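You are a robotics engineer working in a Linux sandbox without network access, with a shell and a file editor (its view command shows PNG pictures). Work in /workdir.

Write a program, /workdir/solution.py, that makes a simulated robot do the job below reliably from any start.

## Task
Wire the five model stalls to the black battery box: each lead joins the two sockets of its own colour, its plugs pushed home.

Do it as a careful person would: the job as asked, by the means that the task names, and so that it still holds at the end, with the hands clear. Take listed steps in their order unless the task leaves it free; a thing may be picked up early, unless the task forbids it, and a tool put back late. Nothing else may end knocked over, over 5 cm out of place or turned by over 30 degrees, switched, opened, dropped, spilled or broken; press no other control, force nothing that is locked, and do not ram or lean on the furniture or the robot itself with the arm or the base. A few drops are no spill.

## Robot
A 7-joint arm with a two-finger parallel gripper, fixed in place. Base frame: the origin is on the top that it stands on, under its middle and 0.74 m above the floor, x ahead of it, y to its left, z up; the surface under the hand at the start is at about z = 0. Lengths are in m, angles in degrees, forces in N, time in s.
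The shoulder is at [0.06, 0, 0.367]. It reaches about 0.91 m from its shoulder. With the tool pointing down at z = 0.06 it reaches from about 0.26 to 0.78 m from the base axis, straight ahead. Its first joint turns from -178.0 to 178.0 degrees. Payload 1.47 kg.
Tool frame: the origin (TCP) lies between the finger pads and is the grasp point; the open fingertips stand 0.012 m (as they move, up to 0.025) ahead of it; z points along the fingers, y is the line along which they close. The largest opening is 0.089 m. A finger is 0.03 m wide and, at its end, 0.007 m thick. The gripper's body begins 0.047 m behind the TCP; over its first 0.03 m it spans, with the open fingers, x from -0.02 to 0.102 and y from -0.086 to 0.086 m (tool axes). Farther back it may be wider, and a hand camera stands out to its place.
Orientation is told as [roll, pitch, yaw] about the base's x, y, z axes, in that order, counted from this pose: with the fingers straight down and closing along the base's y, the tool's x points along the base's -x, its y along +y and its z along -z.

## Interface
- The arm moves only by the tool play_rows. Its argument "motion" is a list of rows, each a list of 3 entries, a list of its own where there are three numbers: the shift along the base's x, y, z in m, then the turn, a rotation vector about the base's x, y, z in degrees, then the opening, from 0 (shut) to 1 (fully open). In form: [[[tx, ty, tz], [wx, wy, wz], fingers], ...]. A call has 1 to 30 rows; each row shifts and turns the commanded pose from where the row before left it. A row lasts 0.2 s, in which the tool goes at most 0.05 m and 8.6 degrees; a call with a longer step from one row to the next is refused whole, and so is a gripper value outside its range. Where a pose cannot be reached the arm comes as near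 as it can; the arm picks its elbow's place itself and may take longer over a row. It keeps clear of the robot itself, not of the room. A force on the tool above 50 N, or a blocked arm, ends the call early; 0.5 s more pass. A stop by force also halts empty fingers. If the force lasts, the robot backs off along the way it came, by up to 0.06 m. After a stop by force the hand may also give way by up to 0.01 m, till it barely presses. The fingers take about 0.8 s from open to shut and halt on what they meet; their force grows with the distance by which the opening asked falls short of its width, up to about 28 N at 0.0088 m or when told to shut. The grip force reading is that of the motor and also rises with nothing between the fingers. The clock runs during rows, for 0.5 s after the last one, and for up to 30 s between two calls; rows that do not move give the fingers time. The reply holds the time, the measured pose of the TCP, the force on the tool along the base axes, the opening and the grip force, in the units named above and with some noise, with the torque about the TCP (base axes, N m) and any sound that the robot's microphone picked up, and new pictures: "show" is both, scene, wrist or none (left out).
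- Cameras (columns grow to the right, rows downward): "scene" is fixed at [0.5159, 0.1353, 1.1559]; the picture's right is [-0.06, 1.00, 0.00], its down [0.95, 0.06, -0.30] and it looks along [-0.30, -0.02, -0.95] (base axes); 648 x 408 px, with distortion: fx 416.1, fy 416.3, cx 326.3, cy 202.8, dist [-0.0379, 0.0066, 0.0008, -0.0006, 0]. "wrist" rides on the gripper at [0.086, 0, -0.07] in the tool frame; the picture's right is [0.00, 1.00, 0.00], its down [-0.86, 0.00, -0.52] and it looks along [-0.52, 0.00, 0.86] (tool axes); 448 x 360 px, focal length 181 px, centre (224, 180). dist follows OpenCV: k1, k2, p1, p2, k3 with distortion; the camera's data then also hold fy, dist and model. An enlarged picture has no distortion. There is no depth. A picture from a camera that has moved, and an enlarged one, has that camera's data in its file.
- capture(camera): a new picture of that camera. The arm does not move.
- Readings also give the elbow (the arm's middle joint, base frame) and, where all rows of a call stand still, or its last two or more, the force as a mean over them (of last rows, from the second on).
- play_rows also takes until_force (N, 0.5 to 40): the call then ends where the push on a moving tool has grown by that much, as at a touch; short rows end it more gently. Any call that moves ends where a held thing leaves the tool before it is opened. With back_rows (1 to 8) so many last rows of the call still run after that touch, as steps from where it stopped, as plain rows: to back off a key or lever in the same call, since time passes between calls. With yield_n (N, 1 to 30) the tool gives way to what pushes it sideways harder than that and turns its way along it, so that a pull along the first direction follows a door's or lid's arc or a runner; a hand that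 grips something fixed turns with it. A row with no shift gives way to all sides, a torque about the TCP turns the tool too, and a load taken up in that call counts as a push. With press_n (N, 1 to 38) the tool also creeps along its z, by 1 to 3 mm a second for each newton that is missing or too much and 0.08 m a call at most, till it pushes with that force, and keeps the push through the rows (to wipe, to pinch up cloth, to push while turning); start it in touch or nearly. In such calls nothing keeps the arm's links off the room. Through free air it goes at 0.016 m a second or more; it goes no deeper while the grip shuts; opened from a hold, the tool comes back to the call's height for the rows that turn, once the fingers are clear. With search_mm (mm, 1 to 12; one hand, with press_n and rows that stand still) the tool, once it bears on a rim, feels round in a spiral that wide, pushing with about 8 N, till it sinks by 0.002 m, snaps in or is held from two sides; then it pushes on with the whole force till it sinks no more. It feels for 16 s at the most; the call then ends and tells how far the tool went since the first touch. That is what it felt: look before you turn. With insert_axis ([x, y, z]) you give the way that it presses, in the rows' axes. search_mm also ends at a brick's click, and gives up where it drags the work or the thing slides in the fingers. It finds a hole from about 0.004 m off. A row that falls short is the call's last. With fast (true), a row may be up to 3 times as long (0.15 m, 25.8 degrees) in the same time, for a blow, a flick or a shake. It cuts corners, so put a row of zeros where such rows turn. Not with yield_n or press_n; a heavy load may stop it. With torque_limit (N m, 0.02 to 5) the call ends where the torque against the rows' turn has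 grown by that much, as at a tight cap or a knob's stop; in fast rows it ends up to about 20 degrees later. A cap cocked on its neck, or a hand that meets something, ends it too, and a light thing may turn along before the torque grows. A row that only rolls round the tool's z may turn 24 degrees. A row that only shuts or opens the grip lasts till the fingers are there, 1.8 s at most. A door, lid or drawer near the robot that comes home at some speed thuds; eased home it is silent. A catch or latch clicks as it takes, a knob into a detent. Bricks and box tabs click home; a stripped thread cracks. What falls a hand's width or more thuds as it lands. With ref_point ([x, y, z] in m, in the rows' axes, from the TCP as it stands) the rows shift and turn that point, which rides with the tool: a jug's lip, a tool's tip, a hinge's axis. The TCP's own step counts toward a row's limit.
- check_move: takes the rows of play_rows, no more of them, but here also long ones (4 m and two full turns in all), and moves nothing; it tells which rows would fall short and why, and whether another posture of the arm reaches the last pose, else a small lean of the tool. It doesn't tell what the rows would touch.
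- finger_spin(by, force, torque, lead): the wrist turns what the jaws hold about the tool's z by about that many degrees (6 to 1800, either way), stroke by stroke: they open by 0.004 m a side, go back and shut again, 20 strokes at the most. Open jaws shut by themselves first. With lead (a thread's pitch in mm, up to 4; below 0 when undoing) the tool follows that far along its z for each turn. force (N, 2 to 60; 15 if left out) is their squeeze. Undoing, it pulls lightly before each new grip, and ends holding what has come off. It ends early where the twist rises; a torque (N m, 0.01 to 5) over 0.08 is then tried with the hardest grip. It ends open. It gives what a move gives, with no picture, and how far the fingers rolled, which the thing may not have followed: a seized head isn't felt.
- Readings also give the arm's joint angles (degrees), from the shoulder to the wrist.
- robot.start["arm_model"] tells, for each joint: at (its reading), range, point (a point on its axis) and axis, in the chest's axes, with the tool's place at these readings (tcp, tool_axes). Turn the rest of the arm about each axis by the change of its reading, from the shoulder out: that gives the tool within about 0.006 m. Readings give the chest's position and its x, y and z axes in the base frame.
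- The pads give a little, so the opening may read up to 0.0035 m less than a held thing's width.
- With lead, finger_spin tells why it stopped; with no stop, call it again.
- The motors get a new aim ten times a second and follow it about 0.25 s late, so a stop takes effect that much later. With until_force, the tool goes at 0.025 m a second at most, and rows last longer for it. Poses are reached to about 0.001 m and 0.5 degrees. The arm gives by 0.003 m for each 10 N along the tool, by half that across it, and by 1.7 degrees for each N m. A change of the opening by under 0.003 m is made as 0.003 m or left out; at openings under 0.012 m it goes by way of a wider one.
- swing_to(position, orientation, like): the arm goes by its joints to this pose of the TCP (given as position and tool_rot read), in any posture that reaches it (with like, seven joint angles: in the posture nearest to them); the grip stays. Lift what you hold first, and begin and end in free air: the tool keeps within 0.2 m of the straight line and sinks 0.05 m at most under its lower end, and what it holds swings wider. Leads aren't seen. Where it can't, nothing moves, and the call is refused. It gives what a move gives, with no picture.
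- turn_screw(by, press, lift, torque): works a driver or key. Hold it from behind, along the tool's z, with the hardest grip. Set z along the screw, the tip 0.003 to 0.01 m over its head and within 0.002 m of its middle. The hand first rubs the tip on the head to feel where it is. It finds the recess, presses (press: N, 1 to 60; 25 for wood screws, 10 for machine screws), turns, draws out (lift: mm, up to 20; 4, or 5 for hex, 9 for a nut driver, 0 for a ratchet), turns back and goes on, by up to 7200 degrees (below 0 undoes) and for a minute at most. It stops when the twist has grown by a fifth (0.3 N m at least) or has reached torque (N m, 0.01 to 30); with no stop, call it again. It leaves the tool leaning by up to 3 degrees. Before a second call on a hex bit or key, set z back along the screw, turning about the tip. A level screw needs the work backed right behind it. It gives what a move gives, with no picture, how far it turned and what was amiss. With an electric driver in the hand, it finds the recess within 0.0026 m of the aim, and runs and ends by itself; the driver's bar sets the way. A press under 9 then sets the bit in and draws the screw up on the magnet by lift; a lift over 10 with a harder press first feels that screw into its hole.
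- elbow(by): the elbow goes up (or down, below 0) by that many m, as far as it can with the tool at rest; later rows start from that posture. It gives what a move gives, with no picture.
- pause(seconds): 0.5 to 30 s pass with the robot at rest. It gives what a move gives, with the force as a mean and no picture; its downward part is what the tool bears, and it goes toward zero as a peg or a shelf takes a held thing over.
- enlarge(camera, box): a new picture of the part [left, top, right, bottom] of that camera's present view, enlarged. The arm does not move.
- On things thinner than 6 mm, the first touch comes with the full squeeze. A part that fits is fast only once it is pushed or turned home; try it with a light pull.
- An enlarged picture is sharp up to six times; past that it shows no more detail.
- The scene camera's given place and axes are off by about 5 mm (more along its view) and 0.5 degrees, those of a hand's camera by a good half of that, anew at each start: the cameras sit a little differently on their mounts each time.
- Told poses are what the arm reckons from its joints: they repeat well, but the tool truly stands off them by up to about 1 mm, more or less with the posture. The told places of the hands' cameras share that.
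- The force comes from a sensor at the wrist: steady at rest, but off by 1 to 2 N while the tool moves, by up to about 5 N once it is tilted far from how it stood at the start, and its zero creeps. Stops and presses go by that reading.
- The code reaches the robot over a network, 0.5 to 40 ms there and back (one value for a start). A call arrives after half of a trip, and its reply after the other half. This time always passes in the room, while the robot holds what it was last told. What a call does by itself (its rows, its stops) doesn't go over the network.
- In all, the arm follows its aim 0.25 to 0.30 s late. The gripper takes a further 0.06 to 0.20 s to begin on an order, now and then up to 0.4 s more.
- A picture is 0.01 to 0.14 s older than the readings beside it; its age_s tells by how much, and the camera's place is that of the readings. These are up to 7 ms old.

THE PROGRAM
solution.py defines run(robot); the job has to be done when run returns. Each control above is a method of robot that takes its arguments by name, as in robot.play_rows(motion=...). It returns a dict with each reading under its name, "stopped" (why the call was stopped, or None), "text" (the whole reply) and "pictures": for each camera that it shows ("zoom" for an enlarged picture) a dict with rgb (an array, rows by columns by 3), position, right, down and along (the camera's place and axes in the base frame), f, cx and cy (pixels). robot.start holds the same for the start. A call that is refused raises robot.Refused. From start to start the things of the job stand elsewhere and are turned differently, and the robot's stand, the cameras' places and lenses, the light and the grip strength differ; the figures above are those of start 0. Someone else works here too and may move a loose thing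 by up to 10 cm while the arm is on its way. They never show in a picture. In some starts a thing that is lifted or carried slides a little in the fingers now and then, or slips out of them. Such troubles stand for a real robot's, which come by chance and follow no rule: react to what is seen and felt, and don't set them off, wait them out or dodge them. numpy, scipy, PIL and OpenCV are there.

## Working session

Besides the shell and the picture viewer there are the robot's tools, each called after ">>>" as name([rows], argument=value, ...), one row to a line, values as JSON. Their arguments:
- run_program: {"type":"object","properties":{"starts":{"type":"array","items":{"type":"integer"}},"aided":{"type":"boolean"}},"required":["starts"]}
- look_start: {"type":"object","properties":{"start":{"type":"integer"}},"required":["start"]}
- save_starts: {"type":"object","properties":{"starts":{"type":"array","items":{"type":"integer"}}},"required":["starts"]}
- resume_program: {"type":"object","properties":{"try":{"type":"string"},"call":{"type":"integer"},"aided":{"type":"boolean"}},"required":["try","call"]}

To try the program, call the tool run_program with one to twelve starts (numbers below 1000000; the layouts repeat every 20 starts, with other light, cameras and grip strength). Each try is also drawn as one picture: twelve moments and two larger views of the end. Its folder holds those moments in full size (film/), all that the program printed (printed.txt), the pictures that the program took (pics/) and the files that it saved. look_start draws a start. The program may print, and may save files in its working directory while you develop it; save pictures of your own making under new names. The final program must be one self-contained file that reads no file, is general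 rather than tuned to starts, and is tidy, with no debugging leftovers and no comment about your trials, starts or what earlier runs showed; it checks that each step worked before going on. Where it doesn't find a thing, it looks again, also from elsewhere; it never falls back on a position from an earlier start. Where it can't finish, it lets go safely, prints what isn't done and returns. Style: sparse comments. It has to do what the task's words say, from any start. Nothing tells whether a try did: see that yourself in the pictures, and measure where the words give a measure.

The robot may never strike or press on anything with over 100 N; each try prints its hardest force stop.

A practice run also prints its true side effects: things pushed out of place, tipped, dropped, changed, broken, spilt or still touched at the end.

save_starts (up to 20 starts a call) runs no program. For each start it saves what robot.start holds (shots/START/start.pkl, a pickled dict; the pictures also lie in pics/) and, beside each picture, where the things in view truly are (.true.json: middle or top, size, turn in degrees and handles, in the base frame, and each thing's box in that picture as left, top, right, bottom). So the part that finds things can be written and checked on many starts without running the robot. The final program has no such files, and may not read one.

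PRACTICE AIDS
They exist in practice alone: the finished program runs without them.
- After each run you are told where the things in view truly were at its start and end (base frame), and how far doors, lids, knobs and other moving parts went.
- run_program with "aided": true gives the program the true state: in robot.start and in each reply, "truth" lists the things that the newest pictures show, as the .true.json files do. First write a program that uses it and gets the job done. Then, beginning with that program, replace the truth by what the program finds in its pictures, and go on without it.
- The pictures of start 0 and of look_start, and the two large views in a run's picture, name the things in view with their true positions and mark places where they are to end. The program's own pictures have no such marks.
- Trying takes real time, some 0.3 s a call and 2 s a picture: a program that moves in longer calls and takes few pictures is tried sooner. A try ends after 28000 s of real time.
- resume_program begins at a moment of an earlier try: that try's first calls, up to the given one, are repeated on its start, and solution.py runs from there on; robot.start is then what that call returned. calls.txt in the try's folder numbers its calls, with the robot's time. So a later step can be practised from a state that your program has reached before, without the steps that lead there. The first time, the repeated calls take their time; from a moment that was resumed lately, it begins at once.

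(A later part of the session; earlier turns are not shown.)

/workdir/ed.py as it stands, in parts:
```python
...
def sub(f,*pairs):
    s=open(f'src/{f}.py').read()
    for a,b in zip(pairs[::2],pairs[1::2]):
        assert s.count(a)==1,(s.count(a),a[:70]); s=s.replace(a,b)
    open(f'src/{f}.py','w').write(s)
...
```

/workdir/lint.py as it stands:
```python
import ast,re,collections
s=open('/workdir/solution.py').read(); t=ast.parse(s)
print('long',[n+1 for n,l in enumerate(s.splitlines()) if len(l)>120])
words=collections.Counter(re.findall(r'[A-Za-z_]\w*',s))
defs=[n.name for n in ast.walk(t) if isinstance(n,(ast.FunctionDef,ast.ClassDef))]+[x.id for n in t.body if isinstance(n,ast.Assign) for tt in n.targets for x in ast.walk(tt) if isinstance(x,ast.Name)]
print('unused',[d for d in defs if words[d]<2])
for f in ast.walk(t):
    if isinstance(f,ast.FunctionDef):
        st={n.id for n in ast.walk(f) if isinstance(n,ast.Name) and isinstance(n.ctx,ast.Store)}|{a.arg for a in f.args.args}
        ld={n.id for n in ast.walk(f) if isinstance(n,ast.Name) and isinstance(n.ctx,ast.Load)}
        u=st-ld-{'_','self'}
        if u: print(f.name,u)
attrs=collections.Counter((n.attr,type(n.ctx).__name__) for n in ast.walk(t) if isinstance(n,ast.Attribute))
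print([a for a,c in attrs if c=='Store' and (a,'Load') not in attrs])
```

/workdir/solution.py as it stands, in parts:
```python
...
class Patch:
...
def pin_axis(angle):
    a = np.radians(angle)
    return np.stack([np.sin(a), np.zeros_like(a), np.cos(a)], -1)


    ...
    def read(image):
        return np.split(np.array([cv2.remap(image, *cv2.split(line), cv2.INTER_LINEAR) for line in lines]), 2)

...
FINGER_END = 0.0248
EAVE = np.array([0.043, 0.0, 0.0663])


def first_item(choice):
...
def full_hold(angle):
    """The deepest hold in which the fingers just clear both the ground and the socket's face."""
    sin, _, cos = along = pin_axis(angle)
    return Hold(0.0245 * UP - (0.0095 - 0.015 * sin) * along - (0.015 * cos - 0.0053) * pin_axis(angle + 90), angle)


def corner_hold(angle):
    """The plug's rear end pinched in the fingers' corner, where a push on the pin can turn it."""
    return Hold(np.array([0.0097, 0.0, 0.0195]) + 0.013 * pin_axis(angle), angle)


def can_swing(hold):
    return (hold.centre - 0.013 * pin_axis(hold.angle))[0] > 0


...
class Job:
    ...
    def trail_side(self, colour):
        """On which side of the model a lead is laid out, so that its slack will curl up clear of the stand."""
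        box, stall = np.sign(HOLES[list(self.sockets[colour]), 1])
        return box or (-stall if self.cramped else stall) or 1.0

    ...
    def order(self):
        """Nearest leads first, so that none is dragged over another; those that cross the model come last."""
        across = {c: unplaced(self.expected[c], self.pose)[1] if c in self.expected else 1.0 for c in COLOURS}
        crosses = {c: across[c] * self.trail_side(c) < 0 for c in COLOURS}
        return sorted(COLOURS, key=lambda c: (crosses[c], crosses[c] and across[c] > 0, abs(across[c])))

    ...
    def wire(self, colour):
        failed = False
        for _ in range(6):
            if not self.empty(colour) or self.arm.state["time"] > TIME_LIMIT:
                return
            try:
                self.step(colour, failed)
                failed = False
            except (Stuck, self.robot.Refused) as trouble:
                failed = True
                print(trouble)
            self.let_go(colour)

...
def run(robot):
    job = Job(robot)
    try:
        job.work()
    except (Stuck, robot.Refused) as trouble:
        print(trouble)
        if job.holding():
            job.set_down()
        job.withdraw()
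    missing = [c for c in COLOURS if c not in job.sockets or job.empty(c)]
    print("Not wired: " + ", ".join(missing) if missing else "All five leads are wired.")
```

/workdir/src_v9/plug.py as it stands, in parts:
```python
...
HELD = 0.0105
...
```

```bash
cd /workdir && python3 - <<'E'
exec(open('ed.py').read())
sub('job','except (Stuck, self.robot.Refused) as trouble:','except (*TROUBLES, self.robot.Refused) as trouble:',
'except (Stuck, robot.Refused) as trouble:','except (*TROUBLES, robot.Refused) as trouble:',
'EAVE = np.array([0.043, 0.0, 0.0663])\n','EAVE = np.array([0.043, 0.0, 0.0663])\nTROUBLES = (Stuck, ValueError, cv2.error)\n')
E
python3 build.py final && python3 lint.py && rm -rf src_v10 && cp -r src src_v10 && cp solution.py solution_v10.txt && grep -n "log(\|truth\|DEV\|open(" solution.py; python3 - <<'E'
import importlib.util,numpy as np
s=importlib.util.spec_from_file_location('s','/workdir/solution.py'); m=importlib.util.module_from_spec(s); s.loader.exec_module(m)
print([m.can_swing(m.full_hold(a)) for a in (27.,30.,36.)],[m.can_swing(m.corner_hold(a)) for a in (20.,45.,59.,90.,110.)])
print([((h.centre-0.013*m.pin_axis(h.angle))[0]*1000).round(1) for h in (m.full_hold(30.),m.full_hold(36.),m.corner_hold(90.))])
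J=m.Job.__new__(m.Job); J.sockets={'white': (3, 5), 'red': (2, 9), 'yellow': (1, 8), 'green': (4, 7), 'blue': (0, 6)}; J.pose=np.array([0.3,0.1,0.])
J.expected={c:np.array([0.16,y,0]) for c,y in dict(white=.335,red=.415,blue=.495,yellow=-.16,green=-.245).items()}
for J.cramped in (False,True): print(J.order(),[J.trail_side(c) for c in m.COLOURS])
E
head -c 600 solution.py; cat src/world.py | grep -v '# DEV' | head -150
```

```text
1757 lines
long []
unused ['run']
find_model {'score'}
[]
[np.False_, np.False_, np.False_] [np.True_, np.True_, np.True_, np.True_, np.True_]
[np.float64(-14.2), np.float64(-13.6), np.float64(9.7)]
['white', 'yellow', 'red', 'green', 'blue'] [np.float64(1.0), np.float64(1.0), np.float64(-1.0), np.float64(1.0), np.float64(-1.0)]
['white', 'yellow', 'green', 'red', 'blue'] [np.float64(1.0), np.float64(-1.0), np.float64(-1.0), np.float64(1.0), np.float64(-1.0)]
from collections import namedtuple
from itertools import product

import numpy as np
import cv2
from scipy.optimize import least_squares, linear_sum_assignment
from scipy.spatial.transform import Rotation

UP = np.array([0.0, 0.0, 1.0])
FLAT = np.array([1.0, 1.0, 0.0])
SHOULDER = np.array([0.06, 0.0, 0.367])
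TOOL_DOWN = np.diag([-1.0, 1.0, -1.0])
POLE = np.array([-0.10, 0.168])


def unit(v):
    return v / np.linalg.norm(v, axis=-1, keepdims=True)


def heading(deg):
    a = np.radians(deg)
    return np.stack([np.cos(a), np.sin(a), np.zeros_like(a)], -1)


def bearing(v):
    return np.degre

BOARD = 0.014
STAND = [(corners((-0.2, 0.133), (-0.14, 0.215), [0]), 0.10), (corners((-0.15, -0.05), (0.118, 0.218), [0]), 2.0),
         ([0.06, 0, 0] + 0.067 * heading(np.arange(0.0, 360.0, 20.0)), 2.0)]
BASE = ((-0.105, 0.105), (-0.165, 0.165), 0.016)
PARTS = ([((-0.095, -0.045), (-0.135, 0.135), 0.042)]
         + [((x - 0.016, x + 0.016), (y - 0.016, y + 0.016), z) for x, y, z in STALL_HOLES]
         + [((x, 0.10), (-0.157, 0.157), 0.0712 + 0.215 * (x - 0.044)) for x in np.arange(0.044, 0.1, 0.01)])


def skin(box, step, margin=0.0):
    """Points on the faces of a box that is grown by the margin."""
    ticks = [np.linspace(a - margin, b + margin, int(np.ceil((b - a + 2 * margin) / step)) + 1) for a, b in box]
    points = corners(*ticks)
    return points[(np.isclose(points, points[0]) | np.isclose(points, points[-1])).any(1)]


def hand_points(opening):
    """Points on the fingers and, with some room to spare, on the hand and the wrist, in the tool frame."""
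    fingers = np.vstack([skin(box, 0.0055) for box in finger_boxes(opening)])
    lens_axes = np.array([[-0.86, 0, -0.52], [0, 1, 0], [-0.52, 0, 0.86]])
    camera = LENS + skin(((-0.0125, 0.0145), (-0.0125, 0.0125), (-0.031, -0.003)), 0.007, 0.004) @ lens_axes
    stalk = np.linspace([0.09, 0, -0.095], [0.037, 0, -0.125], 8)
    rim = heading(np.arange(0.0, 360.0, 12.0))
    wrist = [r * rim + [0, 0, z] for r, z in ((0.052, -0.145), (0.054, -0.17), (0.056, -0.2), (0.084, -0.225),
                                               (0.094, -0.26), (0.084, -0.3))]
    return np.vstack([fingers, fingers * [1, -1, 1], camera, stalk, *wrist,
                      skin(((-0.023, 0.023), (-0.052, 0.052), (-0.077, -0.047)), 0.008, 0.003),
                      skin(((-0.038, 0.038), (-0.052, 0.052), (-0.145, -0.077)), 0.011, 0.003),
                      skin(((-0.056, -0.033), (-0.025, 0.025), (-0.125, -0.084)), 0.01, 0.003)])


class Terrain:
    """Heights of what stands on the table: `hard` must not be touched, `soft` is better avoided."""

    LOW, HIGH, CELL, STEP = np.array([-0.3, -0.9]), np.array([0.9, 0.9]), 0.002, 0.006

    def __init__(self, views, model_pose):
        points = grid(self.LOW, self.HIGH, self.STEP, BOARD)
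        hue, sat, _ = cv2.split(cv2.cvtColor(plan_view(views, lambda v: np.float32(v.rgb) / 255, points),
                                             cv2.COLOR_RGB2HSV))
        near = np.linalg.norm(points[..., :2] - model_pose[:2], axis=2) < 0.6
        self.table_hue = np.percentile(hue[near & (sat > 0.3) & (hue > 5) & (hue < 45)], 30)
        local = np.abs(unplaced(points, model_pose))
        on_model = (local[..., 0] < BASE[0][1]) & (local[..., 1] < BASE[1][1])
        beside = near & ~on_model & (local[..., 0] < 0.24)
        self.boards = self.rectangles(beside & (hue > self.table_hue + 5.5) & (hue < 62) & (sat > 0.2), self.STEP)
        self.unseen = np.full(hue.shape, 0.3, np.float32)
        self.unseen[(local[..., 0] < 0.15) & (local[..., 1] < 0.21)] = 0
        self.unseen[(points[..., 0] < 0.16) & (np.abs(points[..., 1] - 0.0375) < 0.21)] = 0
        for board in self.boards:
            cv2.fillConvexPoly(self.unseen, np.int32(np.round((board - self.LOW) / self.STEP)[:, ::-1]), 0.0)
        self.carve(views)
        self.build(model_pose, [], [])

    def carve(self, views):
        """Takes from the clutter all the room through which the views show bare wood."""
        points = grid(self.LOW, self.HIGH, self.STEP, 0.0)
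        self.bare = [self.wood(v) for v in views]
        for z in np.arange(0.2, -0.001, -0.01):
            points[..., 2] = z
            empty = np.max([v.sample(b, points) for v, b in zip(views, self.bare)], 0) > 0.7
            self.unseen[empty & (self.unseen > z)] = z
        clutter = cv2.morphologyEx(self.unseen, cv2.MORPH_OPEN, np.ones((4, 4)))
        beyond = (clutter > 0) & (points[..., 0] > 0.5)
        clutter[int(np.percentile(beyond.argmax(0)[np.abs(points[0, :, 1]) < 0.4], 70)):] = 2.0
        shape = np.int32(np.round((self.HIGH - self.LOW) / self.CELL))
        self.clutter = cv2.resize(cv2.dilate(clutter, np.ones((3, 3))), tuple(shape[::-1]))

    def wood(self, view):
        """Where a view shows the bare table or a bare board."""
        hue, sat, val = cv2.split(cv2.cvtColor(np.float32(view.rgb) / 255, cv2.COLOR_RGB2HSV))
        most = np.full(hue.shape, self.table_hue + 6, np.float32)
        for board in self.boards:
            outline = np.c_[board + 0.015 * unit(board - board.mean(0)), np.full(4, BOARD)]
            cv2.fillConvexPoly(most, np.int32(np.clip(view.project(outline), -5000, 5000)), 70.0)
        return view.clear * ((hue > self.table_hue - 9) & (hue < most) & (sat > 0.25) & (val > 0.15))

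    def rectangles(self, mask, step):
        mask = cv2.morphologyEx(np.uint8(mask), cv2.MORPH_OPEN, np.ones((2, 2)))
        mask = cv2.morphologyEx(mask, cv2.MORPH_CLOSE, np.ones((7, 7)))
        mask = cv2.morphologyEx(mask, cv2.MORPH_OPEN, np.ones((9, 9)))
        found = []
        for contour in cv2.findContours(mask, cv2.RETR_EXTERNAL, cv2.CHAIN_APPROX_NONE)[0]:
            middle, size, angle = cv2.minAreaRect(contour)
            if 0.1 < min(size) * step and max(size) * step < 0.4:
                found.append(self.LOW + step * cv2.boxPoints((middle, np.add(size, 1), angle))[:, ::-1])
        return found

    def raise_to(self, heights, outline, z):
        mask = np.zeros(heights.shape, np.uint8)
        cv2.fillConvexPoly(mask, cv2.convexHull(np.int32(16 * (outline[:, 1::-1] - self.LOW[::-1]) / self.CELL)),
                           1, shift=4)
        np.maximum(heights, z, out=heights, where=mask > 0)

    def build(self, model_pose, seated, loose):
        """Draws the maps anew, with the sockets that hold a plug and the loose plugs."""
        self.ground = np.zeros_like(self.clutter)
        for board in self.boards:
            self.raise_to(self.ground, board, BOARD)
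        self.raise_to(self.ground, placed(corners(*BASE[:2], [0]), model_pose), BASE[2])
        things = self.clutter.copy()
        for outline, z in STAND:
            self.raise_to(things, outline, z)
        for x, y, z in PARTS:
            self.raise_to(things, placed(corners(x, y, [0]), model_pose), z)
        for plug in loose:
            body = plug.centre + BODY @ plug_frame(plug.axis)
            self.raise_to(things, body, body[:, 2].max())
        cords = np.zeros_like(things)
        square = corners((-1, 1), (-1, 1), [0])
        for hole in placed(HOLES[list(seated)], model_pose):
            self.raise_to(things, hole + 0.0075 * square, hole[2] + 0.039)
            self.raise_to(cords, hole + 0.02 * square, hole[2] + 0.08)
        self.hard = np.maximum(self.ground, things)
        wide = cv2.dilate(things, np.uint8(disc(3.5) > 0.5))
        self.soft = np.maximum(cords, np.where(wide > 0, wide + 0.005, 0))

    def at(self, heights, points):
        index = np.int32((points[..., :2] - self.LOW) / self.CELL + 0.5)
        index = np.clip(index, 0, np.array(heights.shape) - 1)
        return heights[index[..., 0], index[..., 1]]

    def sink(self, cloud, place, turn):
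        """How deep the hand would stand in the hard map, and how much of it in the soft one."""
        points = place + cloud @ turn.T
        return ((self.at(self.hard, points) - points[:, 2]).max(),
                np.clip(self.at(self.soft, points) - points[:, 2], 0, 0.02).sum())
```

```bash
cd /workdir && python3 - <<'E'
import re,glob,numpy as np
# rear x of measured holds just before each pivot, to check the can_swing threshold
xs=[]
for f in sorted(glob.glob('runs/04[12]_*/log.txt')+glob.glob('runs/035_*/log.txt')):
    L=open(f).read().splitlines(); last=[]
    for l in L:
        if l.startswith('====='): last=[]
        if l.startswith('  HELD'):
            x=[float(v) for v in re.findall(r'-?\d+\.?\d*',l)[:4]]; last.append(x)
        if l.startswith('PIVOT') and len(last)>1:
            x=last[-2]; xs.append((round(x[0]-13*np.sin(np.radians(x[3])),1),x[3],f.split('/')[1]))
xs.sort(); print(len(xs),xs[:14])
E
```

```text
189 [(np.float64(-14.7), 34.0, '042_start82'), (np.float64(-13.6), 32.0, '042_start82'), (np.float64(-13.4), 33.0, '042_start82'), (np.float64(8.6), 90.0, '035_start38'), (np.float64(9.0), 90.0, '042_start63'), (np.float64(9.1), 95.0, '042_start97'), (np.float64(9.4), 90.0, '041_start55'), (np.float64(9.4), 90.0, '042_start102'), (np.float64(9.4), 100.0, '042_start60'), (np.float64(9.5), 89.0, '035_start30'), (np.float64(9.5), 90.0, '041_start54'), (np.float64(9.6), 89.0, '042_start71'), (np.float64(9.7), 89.0, '042_start92'), (np.float64(9.7), 90.0, '041_start62')]
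```

>>> run_program(starts=[128,129,130,131,132,133,134,135,136,137,138,139], aided=false)

```text
start 128: the program ran to its end; ended at 1161 s after 804 calls; force stops 0; side effects: none; picture: runs/043_start128/film.png
truly, at the start (base frame, m): red lead middle [0.322, 0.331, 0.016]; red plug middle [0.199, 0.325, 0.02], turned -77.0 degrees; red plug middle [0.208, 0.284, 0.02], turned -77.0 degrees; yellow lead middle [0.305, -0.273, 0.016]; yellow plug middle [0.187, -0.238, 0.02], turned -96.0 degrees; yellow plug middle [0.182, -0.28, 0.02], turned -96.0 degrees; green lead middle [0.296, -0.356, 0.016]; green plug middle [0.177, -0.322, 0.02], turned -96.0 degrees; green plug middle [0.173, -0.363, 0.02], turned -96.0 degrees; blue lead middle [0.305, 0.409, 0.016]; blue plug middle [0.181, 0.403, 0.02], turned -77.0 degrees; blue plug middle [0.191, 0.362, 0.02], turned -77.0 degrees; white lead middle [0.34, 0.253, 0.016]; white plug middle [0.217, 0.247, 0.02], turned -77.0 degrees; white plug middle [0.226, 0.206, 0.02], turned -77.0 degrees; wide lead board middle [0.297, 0.326, 0.007], turned -77.0 degrees
truly, at the end (base frame, m): red lead middle [0.207, 0.088, 0.058]; red plug middle [0.309, 0.118, 0.043], turned -33.0 degrees; red plug middle [0.227, -0.009, 0.057], turned 0.0 degrees; yellow lead middle [0.284, -0.069, 0.061]; yellow plug middle [0.227, -0.061, 0.056], turned 123.0 degrees; yellow plug middle [0.308, 0.053, 0.043], turned 150.0 degrees; green lead middle [0.274, 0.101, 0.062]; green plug middle [0.229, 0.095, 0.056], turned 77.0 degrees; green plug middle [0.307, -0.01, 0.042], turned 129.0 degrees; blue lead middle [0.242, -0.145, 0.06]; blue plug middle [0.308, -0.074, 0.045], turned 50.0 degrees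; blue plug middle [0.226, -0.113, 0.056], turned 100.0 degrees; white lead middle [0.263, -0.03, 0.062]; white plug middle [0.306, -0.137, 0.043], turned 32.0 degrees; white plug middle [0.228, 0.043, 0.057], turned 66.0 degrees; model stall street middle [0.297, -0.01, 0.04], turned -91.0 degrees
the red plug cannot be brought upright over its socket
All five leads are wired.

start 129: the program ran to its end; ended at 964 s after 711 calls; force stops 0; side effects: none; picture: runs/043_start129/film.png
truly, at the start (base frame, m): red lead middle [0.329, 0.371, 0.016]; red plug middle [0.207, 0.386, 0.02], turned -87.0 degrees; red plug middle [0.209, 0.344, 0.02], turned -87.0 degrees; yellow lead middle [0.338, -0.196, 0.016]; yellow plug middle [0.22, -0.162, 0.02], turned -96.0 degrees; yellow plug middle [0.215, -0.203, 0.02], turned -96.0 degrees; green lead middle [0.329, -0.279, 0.016]; green plug middle [0.211, -0.245, 0.02], turned -96.0 degrees; green plug middle [0.206, -0.287, 0.02], turned -96.0 degrees; blue lead middle [0.325, 0.451, 0.016]; blue plug middle [0.202, 0.466, 0.02], turned -87.0 degrees; blue plug middle [0.205, 0.424, 0.02], turned -87.0 degrees; white lead middle [0.334, 0.291, 0.016]; white plug middle [0.211, 0.306, 0.02], turned -87.0 degrees; white plug middle [0.213, 0.264, 0.02], turned -87.0 degrees; wide lead board middle [0.304, 0.37, 0.007], turned -87.0 degrees
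truly, at the end (base frame, m): red lead middle [0.256, 0.125, 0.06]; red plug middle [0.307, 0.184, 0.042], turned 62.0 degrees; red plug middle [0.226, 0.056, 0.057], turned 48.0 degrees; yellow lead middle [0.26, 0.001, 0.058]; yellow plug middle [0.225, 0.005, 0.056], turned 120.0 degrees; yellow plug middle [0.306, 0.119, 0.043], turned -123.0 degrees; green lead middle [0.251, 0.164, 0.061]; green plug middle [0.227, 0.16, 0.057], turned 78.0 degrees; green plug middle [0.306, 0.056, 0.042], turned 130.0 degrees; blue lead middle [0.257, -0.07, 0.07]; blue plug middle [0.306, -0.007, 0.043], turned 49.0 degrees; blue plug middle [0.225, -0.047, 0.056], turned 100.0 degrees; white lead middle [0.278, 0.042, 0.054]; white plug middle [0.305, -0.072, 0.042], turned 30.0 degrees; white plug middle [0.227, 0.109, 0.056], turned 66.0 degrees; model stall street middle [0.296, 0.056, 0.04], turned -91.0 degrees
All five leads are wired.

start 130: the program ran to its end; ended at 1025 s after 754 calls; force stops 0; side effects: none; picture: runs/043_start130/film.png
truly, at the start (base frame, m): red lead middle [0.331, 0.365, 0.016]; red plug middle [0.209, 0.386, 0.02], turned -90.0 degrees; red plug middle [0.209, 0.344, 0.02], turned -90.0 degrees; yellow lead middle [0.355, -0.201, 0.016]; yellow plug middle [0.235, -0.174, 0.02], turned -93.0 degrees; yellow plug middle [0.233, -0.216, 0.02], turned -93.0 degrees; green lead middle [0.351, -0.285, 0.016]; green plug middle [0.231, -0.258, 0.02], turned -93.0 degrees; green plug middle [0.229, -0.3, 0.02], turned -93.0 degrees; blue lead middle [0.331, 0.445, 0.016]; blue plug middle [0.209, 0.466, 0.02], turned -90.0 degrees; blue plug middle [0.209, 0.424, 0.02], turned -90.0 degrees; white lead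 middle [0.331, 0.285, 0.016]; white plug middle [0.209, 0.306, 0.02], turned -90.0 degrees; white plug middle [0.209, 0.264, 0.02], turned -90.0 degrees; wide lead board middle [0.305, 0.365, 0.007], turned -90.0 degrees
truly, at the end (base frame, m): red lead middle [0.255, 0.134, 0.061]; red plug middle [0.305, 0.187, 0.042], turned 63.0 degrees; red plug middle [0.226, 0.058, 0.056], turned 80.0 degrees; yellow lead middle [0.284, -0.002, 0.064]; yellow plug middle [0.226, 0.006, 0.056], turned 123.0 degrees; yellow plug middle [0.305, 0.122, 0.043], turned -121.0 degrees; green lead middle [0.252, 0.168, 0.059]; green plug middle [0.225, 0.162, 0.056], turned 79.0 degrees; green plug middle [0.306, 0.059, 0.043], turned 131.0 degrees; blue lead middle [0.236, -0.078, 0.052]; blue plug middle [0.306, -0.005, 0.042], turned 141.0 degrees; blue plug middle [0.227, -0.046, 0.056], turned 61.0 degrees; white lead middle [0.282, 0.06, 0.056]; white plug middle [0.225, 0.11, 0.057], turned 67.0 degrees; white plug middle [0.307, -0.069, 0.042], turned 123.0 degrees; model stall street middle [0.296, 0.059, 0.04], turned -89.0 degrees
All five leads are wired.

start 131: the program ran to its end; ended at 1069 s after 731 calls; force stops 0; side effects: none; picture: runs/043_start131/film.png
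truly, at the start (base frame, m): red lead middle [0.281, 0.415, 0.016]; red plug middle [0.159, 0.436, 0.02], turned -90.0 degrees; red plug middle [0.159, 0.394, 0.02], turned -90.0 degrees; yellow lead middle [0.3, -0.144, 0.016]; yellow plug middle [0.18, -0.116, 0.02], turned -93.0 degrees; yellow plug middle [0.178, -0.158, 0.02], turned -93.0 degrees; green lead middle [0.295, -0.228, 0.016]; green plug middle [0.175, -0.2, 0.02], turned -93.0 degrees; green plug middle [0.173, -0.242, 0.02], turned -93.0 degrees; blue lead middle [0.281, 0.495, 0.016]; blue plug middle [0.159, 0.516, 0.02], turned -90.0 degrees; blue plug middle [0.159, 0.474, 0.02], turned -90.0 degrees; white lead middle [0.281, 0.335, 0.016]; white plug middle [0.159, 0.356, 0.02], turned -90.0 degrees; white plug middle [0.159, 0.314, 0.02], turned -90.0 degrees; wide lead board middle [0.255, 0.415, 0.007], turned -90.0 degrees
truly, at the end (base frame, m): red lead middle [0.2, 0.187, 0.058]; red plug middle [0.303, 0.219, 0.043], turned -36.0 degrees; red plug middle [0.217, 0.095, 0.056], turned 77.0 degrees; yellow lead middle [0.265, 0.038, 0.059]; yellow plug middle [0.3, 0.155, 0.043], turned 56.0 degrees; yellow plug middle [0.215, 0.043, 0.056], turned 123.0 degrees; green lead middle [0.268, 0.203, 0.058]; green plug middle [0.222, 0.199, 0.056], turned 75.0 degrees; green plug middle [0.297, 0.091, 0.042], turned 37.0 degrees; blue lead middle [0.234, -0.045, 0.057]; blue plug middle [0.294, 0.027, 0.043], turned 47.0 degrees; blue plug middle [0.212, -0.009, 0.056], turned 98.0 degrees; white lead middle [0.267, 0.087, 0.059]; white plug middle [0.291, -0.037, 0.043], turned -52.0 degrees; white plug middle [0.22, 0.147, 0.057], turned 66.0 degrees; model stall street middle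 [0.287, 0.091, 0.04], turned -93.0 degrees
the hand cannot be brought over the green lead
the hand cannot be brought over the green lead
All five leads are wired.

start 132: the program ran to its end; ended at 986 s after 742 calls; force stops 0; side effects: none; picture: runs/043_start132/film.png
truly, at the start (base frame, m): red lead middle [0.275, 0.424, 0.016]; red plug middle [0.152, 0.438, 0.02], turned -86.0 degrees; red plug middle [0.155, 0.396, 0.02], turned -86.0 degrees; yellow lead middle [0.286, -0.163, 0.016]; yellow plug middle [0.168, -0.129, 0.02], turned -96.0 degrees; yellow plug middle [0.163, -0.17, 0.02], turned -96.0 degrees; green lead middle [0.277, -0.246, 0.016]; green plug middle [0.159, -0.212, 0.02], turned -96.0 degrees; green plug middle [0.154, -0.254, 0.02], turned -96.0 degrees; blue lead middle [0.27, 0.504, 0.016]; blue plug middle [0.147, 0.518, 0.02], turned -86.0 degrees; blue plug middle [0.15, 0.476, 0.02], turned -86.0 degrees; white lead middle [0.28, 0.344, 0.016]; white plug middle [0.157, 0.358, 0.02], turned -86.0 degrees; white plug middle [0.16, 0.316, 0.02], turned -86.0 degrees; wide lead board middle [0.249, 0.423, 0.007], turned -86.0 degrees
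truly, at the end (base frame, m): red lead middle [0.235, 0.091, 0.08]; red plug middle [0.277, 0.218, 0.042], turned 152.0 degrees; red plug middle [0.201, 0.088, 0.056], turned 104.0 degrees; yellow lead middle [0.259, 0.042, 0.052]; yellow plug middle [0.203, 0.036, 0.056], turned 123.0 degrees; yellow plug middle [0.279, 0.154, 0.043], turned -120.0 degrees; green lead middle [0.23, 0.181, 0.066]; green plug middle [0.198, 0.192, 0.057], turned 128.0 degrees; green plug middle [0.281, 0.09, 0.042], turned -139.0 degrees; blue lead middle [0.238, -0.025, 0.07]; blue plug middle [0.283, 0.026, 0.042], turned -38.0 degrees; blue plug middle [0.204, -0.016, 0.056], turned 123.0 degrees; white lead middle [0.253, 0.085, 0.058]; white plug middle [0.285, -0.038, 0.042], turned -47.0 degrees; white plug middle [0.199, 0.14, 0.056], turned 71.0 degrees; model stall street middle [0.271, 0.09, 0.04], turned -88.0 degrees
All five leads are wired.

start 133: the program ran to its end; ended at 1012 s after 732 calls; force stops 0; side effects: none; picture: runs/043_start133/film.png
truly, at the start (base frame, m): red lead middle [0.331, 0.365, 0.016]; red plug middle [0.209, 0.386, 0.02], turned -90.0 degrees; red plug middle [0.209, 0.344, 0.02], turned -90.0 degrees; yellow lead middle [0.335, -0.191, 0.016]; yellow plug middle [0.214, -0.167, 0.02], turned -92.0 degrees; yellow plug middle [0.213, -0.209, 0.02], turned -92.0 degrees; green lead middle [0.333, -0.275, 0.016]; green plug middle [0.212, -0.251, 0.02], turned -92.0 degrees; green plug middle [0.211, -0.293, 0.02], turned -92.0 degrees; blue lead middle [0.331, 0.445, 0.016]; blue plug middle [0.209, 0.466, 0.02], turned -90.0 degrees; blue plug middle [0.209, 0.424, 0.02], turned -90.0 degrees; white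 lead middle [0.331, 0.285, 0.016]; white plug middle [0.209, 0.306, 0.02], turned -90.0 degrees; white plug middle [0.209, 0.264, 0.02], turned -90.0 degrees; wide lead board middle [0.305, 0.365, 0.007], turned -90.0 degrees
truly, at the end (base frame, m): red lead middle [0.203, 0.134, 0.056]; red plug middle [0.3, 0.177, 0.043], turned -28.0 degrees; red plug middle [0.229, 0.044, 0.056], turned 84.0 degrees; yellow lead middle [0.266, -0.004, 0.059]; yellow plug middle [0.232, -0.008, 0.056], turned 125.0 degrees; yellow plug middle [0.304, 0.113, 0.043], turned -119.0 degrees; green lead middle [0.271, 0.14, 0.057]; green plug middle [0.309, 0.049, 0.042], turned 45.0 degrees; green plug middle [0.222, 0.148, 0.056], turned 82.0 degrees; blue lead middle [0.261, -0.092, 0.056]; blue plug middle [0.313, -0.014, 0.042], turned 54.0 degrees; blue plug middle [0.235, -0.06, 0.056], turned 104.0 degrees; white lead middle [0.26, 0.061, 0.06]; white plug middle [0.226, 0.096, 0.056], turned 71.0 degrees; white plug middle [0.317, -0.078, 0.042], turned 126.0 degrees; model stall street middle [0.299, 0.049, 0.04], turned -86.0 degrees
All five leads are wired.

start 134: the program ran to its end; ended at 1033 s after 757 calls; force stops 0; side effects: none; picture: runs/043_start134/film.png
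truly, at the start (base frame, m): red lead middle [0.329, 0.372, 0.016]; red plug middle [0.207, 0.387, 0.02], turned -87.0 degrees; red plug middle [0.209, 0.345, 0.02], turned -87.0 degrees; yellow lead middle [0.357, -0.207, 0.016]; yellow plug middle [0.236, -0.184, 0.02], turned -91.0 degrees; yellow plug middle [0.235, -0.226, 0.02], turned -91.0 degrees; green lead middle [0.355, -0.291, 0.016]; green plug middle [0.234, -0.268, 0.02], turned -91.0 degrees; green plug middle [0.233, -0.31, 0.02], turned -91.0 degrees; blue lead middle [0.326, 0.452, 0.016]; blue plug middle [0.203, 0.467, 0.02], turned -87.0 degrees; blue plug middle [0.205, 0.425, 0.02], turned -87.0 degrees; white lead middle [0.333, 0.292, 0.016]; white plug middle [0.21, 0.307, 0.02], turned -87.0 degrees; white plug middle [0.212, 0.265, 0.02], turned -87.0 degrees; wide lead board middle [0.303, 0.371, 0.007], turned -87.0 degrees
truly, at the end (base frame, m): red lead middle [0.195, 0.132, 0.053]; red plug middle [0.289, 0.18, 0.042], turned -27.0 degrees; red plug middle [0.223, 0.044, 0.056], turned 86.0 degrees; yellow lead middle [0.291, 0.002, 0.065]; yellow plug middle [0.228, -0.008, 0.057], turned 119.0 degrees; yellow plug middle [0.296, 0.116, 0.043], turned -119.0 degrees; green lead middle [0.257, 0.159, 0.06]; green plug middle [0.212, 0.147, 0.056], turned 84.0 degrees; green plug middle [0.303, 0.052, 0.042], turned 137.0 degrees; blue lead middle [0.251, -0.095, 0.053]; blue plug middle [0.309, -0.012, 0.042], turned 56.0 degrees; blue plug middle [0.234, -0.059, 0.057], turned 107.0 degrees; white lead middle [0.283, 0.051, 0.051]; white plug middle [0.218, 0.096, 0.057], turned 73.0 degrees; white plug middle [0.316, -0.075, 0.043], turned 127.0 degrees; model stall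 street middle [0.293, 0.051, 0.04], turned -84.0 degrees
All five leads are wired.

start 135: the program ran to its end; ended at 1100 s after 804 calls; force stops 0; side effects: none; picture: runs/043_start135/film.png
truly, at the start (base frame, m): red lead middle [0.331, 0.315, 0.016]; red plug middle [0.209, 0.336, 0.02], turned -90.0 degrees; red plug middle [0.209, 0.294, 0.02], turned -90.0 degrees; yellow lead middle [0.355, -0.227, 0.016]; yellow plug middle [0.234, -0.208, 0.02], turned -89.0 degrees; yellow plug middle [0.234, -0.249, 0.02], turned -89.0 degrees; green lead middle [0.357, -0.311, 0.016]; green plug middle [0.235, -0.292, 0.02], turned -89.0 degrees; green plug middle [0.236, -0.333, 0.02], turned -89.0 degrees; blue lead middle [0.331, 0.395, 0.016]; blue plug middle [0.209, 0.416, 0.02], turned -90.0 degrees; blue plug middle [0.209, 0.374, 0.02], turned -90.0 degrees; white lead middle [0.331, 0.235, 0.016]; white plug middle [0.209, 0.256, 0.02], turned -90.0 degrees; white plug middle [0.209, 0.214, 0.02], turned -90.0 degrees; model stall street middle [0.265, 0.002, 0.04], turned -88.0 degrees
truly, at the end (base frame, m): red lead middle [0.251, 0.08, 0.06]; red plug middle [0.303, 0.131, 0.042], turned 65.0 degrees; red plug middle [0.228, 0.0, 0.056], turned 60.0 degrees; yellow lead middle [0.291, -0.049, 0.055]; yellow plug middle [0.305, 0.067, 0.043], turned 151.0 degrees; yellow plug middle [0.23, -0.052, 0.057], turned 127.0 degrees; green lead middle [0.273, 0.094, 0.056]; green plug middle [0.308, 0.003, 0.043], turned 44.0 degrees; green plug middle [0.224, 0.104, 0.056], turned 61.0 degrees; blue lead middle [0.255, -0.135, 0.059]; blue plug middle [0.311, -0.061, 0.042], turned 52.0 degrees; blue plug middle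 [0.232, -0.104, 0.057], turned 103.0 degrees; white lead middle [0.285, 0.004, 0.057]; white plug middle [0.226, 0.052, 0.057], turned 69.0 degrees; white plug middle [0.313, -0.125, 0.043], turned 122.0 degrees; model stall street middle [0.298, 0.003, 0.04], turned -88.0 degrees
All five leads are wired.

start 136: the program ran to its end; ended at 1053 s after 771 calls; force stops 0; side effects: none; picture: runs/043_start136/film.png
truly, at the start (base frame, m): red lead middle [0.326, 0.411, 0.016]; red plug middle [0.205, 0.436, 0.02], turned -92.0 degrees; red plug middle [0.204, 0.394, 0.02], turned -92.0 degrees; yellow lead middle [0.309, -0.164, 0.016]; yellow plug middle [0.188, -0.141, 0.02], turned -91.0 degrees; yellow plug middle [0.187, -0.183, 0.02], turned -91.0 degrees; green lead middle [0.308, -0.248, 0.016]; green plug middle [0.187, -0.225, 0.02], turned -91.0 degrees; green plug middle [0.186, -0.267, 0.02], turned -91.0 degrees; blue lead middle [0.329, 0.491, 0.016]; blue plug middle [0.208, 0.516, 0.02], turned -92.0 degrees; blue plug middle [0.206, 0.474, 0.02], turned -92.0 degrees; white lead middle [0.324, 0.331, 0.016]; white plug middle [0.203, 0.356, 0.02], turned -92.0 degrees; white plug middle [0.202, 0.314, 0.02], turned -92.0 degrees; model stall street middle [0.262, 0.091, 0.04], turned -89.0 degrees
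truly, at the end (base frame, m): red lead middle [0.203, 0.178, 0.056]; red plug middle [0.303, 0.219, 0.043], turned -31.0 degrees; red plug middle [0.227, 0.089, 0.056], turned 81.0 degrees; yellow lead middle [0.287, 0.029, 0.065]; yellow plug middle [0.228, 0.037, 0.056], turned 124.0 degrees; yellow plug middle [0.305, 0.154, 0.043], turned -120.0 degrees; green lead middle [0.269, 0.202, 0.059]; green plug middle [0.224, 0.193, 0.056], turned 79.0 degrees; green plug middle [0.306, 0.091, 0.043], turned 131.0 degrees; blue lead middle [0.239, -0.047, 0.052]; blue plug middle [0.308, 0.027, 0.042], turned 141.0 degrees; blue plug middle [0.229, -0.015, 0.056], turned 62.0 degrees; white lead middle [0.279, 0.088, 0.055]; white plug middle [0.31, -0.037, 0.043], turned -47.0 degrees; white plug middle [0.225, 0.141, 0.056], turned 71.0 degrees; model stall street middle [0.297, 0.09, 0.04], turned -89.0 degrees
All five leads are wired.

start 137: the program ran to its end; ended at 1162 s after 839 calls; force stops 0; side effects: none; picture: runs/043_start137/film.png
truly, at the start (base frame, m): red lead middle [0.305, 0.418, 0.016]; red plug middle [0.183, 0.436, 0.02], turned -89.0 degrees; red plug middle [0.184, 0.394, 0.02], turned -89.0 degrees; yellow lead middle [0.263, -0.153, 0.016]; yellow plug middle [0.141, -0.134, 0.02], turned -89.0 degrees; yellow plug middle [0.142, -0.175, 0.02], turned -89.0 degrees; green lead middle [0.264, -0.237, 0.016]; green plug middle [0.142, -0.218, 0.02], turned -89.0 degrees; green plug middle [0.143, -0.259, 0.02], turned -89.0 degrees; blue lead middle [0.303, 0.498, 0.016]; blue plug middle [0.181, 0.516, 0.02], turned -89.0 degrees; blue plug middle [0.182, 0.474, 0.02], turned -89.0 degrees; white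 lead middle [0.307, 0.338, 0.016]; white plug middle [0.185, 0.356, 0.02], turned -89.0 degrees; white plug middle [0.186, 0.314, 0.02], turned -89.0 degrees; wide lead board middle [0.279, 0.418, 0.007], turned -89.0 degrees
truly, at the end (base frame, m): red lead middle [0.218, 0.11, 0.093]; red plug middle [0.278, 0.227, 0.042], turned 150.0 degrees; red plug middle [0.197, 0.101, 0.057], turned 11.0 degrees; yellow lead middle [0.234, 0.039, 0.063]; yellow plug middle [0.278, 0.163, 0.043], turned 58.0 degrees; yellow plug middle [0.197, 0.048, 0.057], turned 144.0 degrees; green lead middle [0.241, 0.191, 0.067]; green plug middle [0.198, 0.204, 0.056], turned 76.0 degrees; green plug middle [0.277, 0.099, 0.042], turned 130.0 degrees; blue lead middle [0.203, -0.027, 0.055]; blue plug middle [0.276, 0.036, 0.042], turned 50.0 degrees; blue plug middle [0.196, -0.004, 0.057], turned 50.0 degrees; white lead middle [0.265, 0.097, 0.059]; white plug middle [0.276, -0.029, 0.043], turned -52.0 degrees; white plug middle [0.198, 0.152, 0.057], turned 68.0 degrees; model stall street middle [0.267, 0.1, 0.04], turned -91.0 degrees
the red plug cannot be brought upright over its socket
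All five leads are wired.

start 138: the program ran to its end; ended at 1069 s after 766 calls; force stops 0; side effects: none; picture: runs/043_start138/film.png
truly, at the start (base frame, m): red lead middle [0.333, 0.323, 0.016]; red plug middle [0.211, 0.338, 0.02], turned -87.0 degrees; red plug middle [0.213, 0.296, 0.02], turned -87.0 degrees; yellow lead middle [0.291, -0.255, 0.016]; yellow plug middle [0.168, -0.245, 0.02], turned -85.0 degrees; yellow plug middle [0.172, -0.286, 0.02], turned -85.0 degrees; green lead middle [0.298, -0.339, 0.016]; green plug middle [0.175, -0.328, 0.02], turned -85.0 degrees; green plug middle [0.179, -0.37, 0.02], turned -85.0 degrees; blue lead middle [0.329, 0.403, 0.016]; blue plug middle [0.206, 0.418, 0.02], turned -87.0 degrees; blue plug middle [0.209, 0.376, 0.02], turned -87.0 degrees; white lead middle [0.337, 0.243, 0.016]; white plug middle [0.215, 0.258, 0.02], turned -87.0 degrees; white plug middle [0.217, 0.217, 0.02], turned -87.0 degrees; model stall street middle [0.282, 0.001, 0.04], turned -91.0 degrees
truly, at the end (base frame, m): red lead middle [0.219, 0.075, 0.053]; red plug middle [0.308, 0.129, 0.043], turned -30.0 degrees; red plug middle [0.226, 0.002, 0.056], turned 180.0 degrees; yellow lead middle [0.277, -0.065, 0.054]; yellow plug middle [0.226, -0.05, 0.057], turned 122.0 degrees; yellow plug middle [0.307, 0.064, 0.043], turned -122.0 degrees; green lead middle [0.25, 0.109, 0.072]; green plug middle [0.228, 0.106, 0.057], turned 118.0 degrees; green plug middle [0.306, 0.002, 0.042], turned 40.0 degrees; blue lead middle [0.241, -0.127, 0.06]; blue plug middle [0.307, -0.062, 0.045], turned 50.0 degrees; blue plug middle [0.225, -0.102, 0.056], turned 50.0 degrees; white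 lead middle [0.26, -0.018, 0.062]; white plug middle [0.305, -0.126, 0.043], turned 31.0 degrees; white plug middle [0.227, 0.054, 0.057], turned 67.0 degrees; model stall street middle [0.296, 0.001, 0.04], turned -91.0 degrees
All five leads are wired.

start 139: the program ran to its end; ended at 992 s after 699 calls; force stops 0; side effects: none; picture: runs/043_start139/film.png
truly, at the start (base frame, m): red lead middle [0.285, 0.258, 0.016]; red plug middle [0.163, 0.278, 0.02], turned -90.0 degrees; red plug middle [0.163, 0.236, 0.02], turned -90.0 degrees; yellow lead middle [0.312, -0.288, 0.016]; yellow plug middle [0.191, -0.264, 0.02], turned -91.0 degrees; yellow plug middle [0.19, -0.306, 0.02], turned -91.0 degrees; green lead middle [0.31, -0.372, 0.016]; green plug middle [0.189, -0.348, 0.02], turned -91.0 degrees; green plug middle [0.188, -0.39, 0.02], turned -91.0 degrees; blue lead middle [0.285, 0.338, 0.016]; blue plug middle [0.163, 0.358, 0.02], turned -90.0 degrees; blue plug middle [0.163, 0.316, 0.02], turned -90.0 degrees; white lead middle [0.285, 0.178, 0.016]; white plug middle [0.164, 0.198, 0.02], turned -90.0 degrees; white plug middle [0.164, 0.156, 0.02], turned -90.0 degrees; model stall street middle [0.275, -0.05, 0.04], turned -90.0 degrees
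truly, at the end (base frame, m): red lead middle [0.259, 0.021, 0.059]; red plug middle [0.31, 0.078, 0.043], turned 62.0 degrees; red plug middle [0.229, -0.05, 0.057], turned 78.0 degrees; yellow lead middle [0.254, -0.109, 0.071]; yellow plug middle [0.309, 0.014, 0.043], turned 138.0 degrees; yellow plug middle [0.229, -0.101, 0.056], turned 120.0 degrees; green lead middle [0.255, 0.059, 0.061]; green plug middle [0.23, 0.054, 0.056], turned 78.0 degrees; green plug middle [0.309, -0.05, 0.042], turned 131.0 degrees; blue lead middle [0.248, -0.185, 0.057]; blue plug middle [0.31, -0.113, 0.043], turned 50.0 degrees; blue plug middle [0.229, -0.153, 0.056], turned 100.0 degrees; white lead middle [0.267, -0.071, 0.059]; white plug middle [0.309, -0.178, 0.043], turned 30.0 degrees; white plug middle [0.229, 0.003, 0.057], turned 57.0 degrees; model stall street middle [0.299, -0.05, 0.04], turned -90.0 degrees
All five leads are wired.
```

```bash
cd /workdir && cmp solution.py solution_v10.txt && echo same; ls runs/043_start138 runs/043_start138/film; ls runs/043_start138/pics | wc -l; ls runs/043_start138/pics | tail -30; tail -75 runs/043_start138/calls.txt | cut -c1-200
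```

```text
same
runs/043_start138:
calls.txt
film
film.png
pics
printed.txt
solution.py

runs/043_start138/film:
00_0s.png
01_41s.png
02_86s.png
03_130s.png
04_189s.png
05_263s.png
06_366s.png
07_505s.png
08_694s.png
09_815s.png
10_955s.png
11_1069s.png
260
730_zoom.json
730_zoom.png
734_zoom.json
734_zoom.png
736_zoom.json
736_zoom.png
742_zoom.json
742_zoom.png
756_zoom.json
756_zoom.png
757_wrist.json
757_wrist.png
767_zoom.json
767_zoom.png
768_zoom.json
768_zoom.png
776_zoom.json
776_zoom.png
787_zoom.json
787_zoom.png
788_wrist.json
788_wrist.png
789_zoom.json
789_zoom.png
792_zoom.json
792_zoom.png
820_zoom.json
820_zoom.png
822_zoom.json
822_zoom.png
692 972.3 s play_rows
693 973.4 s play_rows
694 975.7 s play_rows
695 978.0 s play_rows
696 980.2 s play_rows
697 982.5 s play_rows
698 985.5 s play_rows
699 989.0 s play_rows
700 991.8 s play_rows
701 994.5 s play_rows
702 994.5 s enlarge
703 994.7 s capture
704 995.0 s check_move
705 995.7 s play_rows
706 996.5 s play_rows
707 997.3 s play_rows
708 998.1 s play_rows
709 999.4 s play_rows
710 1000.8 s play_rows
711 1002.2 s play_rows
712 1004.4 s play_rows
713 1004.4 s enlarge
714 1004.6 s enlarge
715 1006.2 s play_rows
716 1007.6 s play_rows
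717 1009.2 s play_rows
718 1013.4 s play_rows
719 1014.3 s play_rows
720 1016.5 s play_rows
721 1016.5 s enlarge
722 1016.8 s check_move
723 1017.6 s play_rows
724 1018.4 s play_rows
725 1019.2 s play_rows
726 1019.9 s play_rows
727 1020.9 s play_rows
728 1022.0 s play_rows
729 1023.0 s play_rows
730 1024.0 s play_rows
731 1024.8 s play_rows
732 1024.8 s enlarge
733 1025.0 s capture
734 1025.2 s enlarge
735 1032.0 s play_rows
736 1034.8 s play_rows
737 1034.8 s enlarge
738 1035.9 s play_rows
739 1036.9 s play_rows
740 1038.1 s play_rows
741 1038.9 s play_rows
742 1039.6 s play_rows
743 1040.4 s play_rows
744 1041.2 s play_rows
745 1042.0 s play_rows
746 1042.8 s play_rows
747 1043.5 s play_rows
748 1044.3 s play_rows
749 1045.1 s play_rows
750 1046.6 s play_rows
751 1047.4 s play_rows
752 1048.6 s play_rows
753 1049.4 s play_rows
754 1050.1 s play_rows
755 1050.9 s play_rows
756 1051.7 s play_rows
757 1052.5 s play_rows
758 1053.2 s play_rows
759 1054.9 s play_rows
760 1058.3 s play_rows
761 1063.4 s play_rows
762 1066.0 s swing_to
763 1067.2 s play_rows
764 1067.2 s enlarge
765 1069.0 s play_rows
766 1069.0 s enlarge
```

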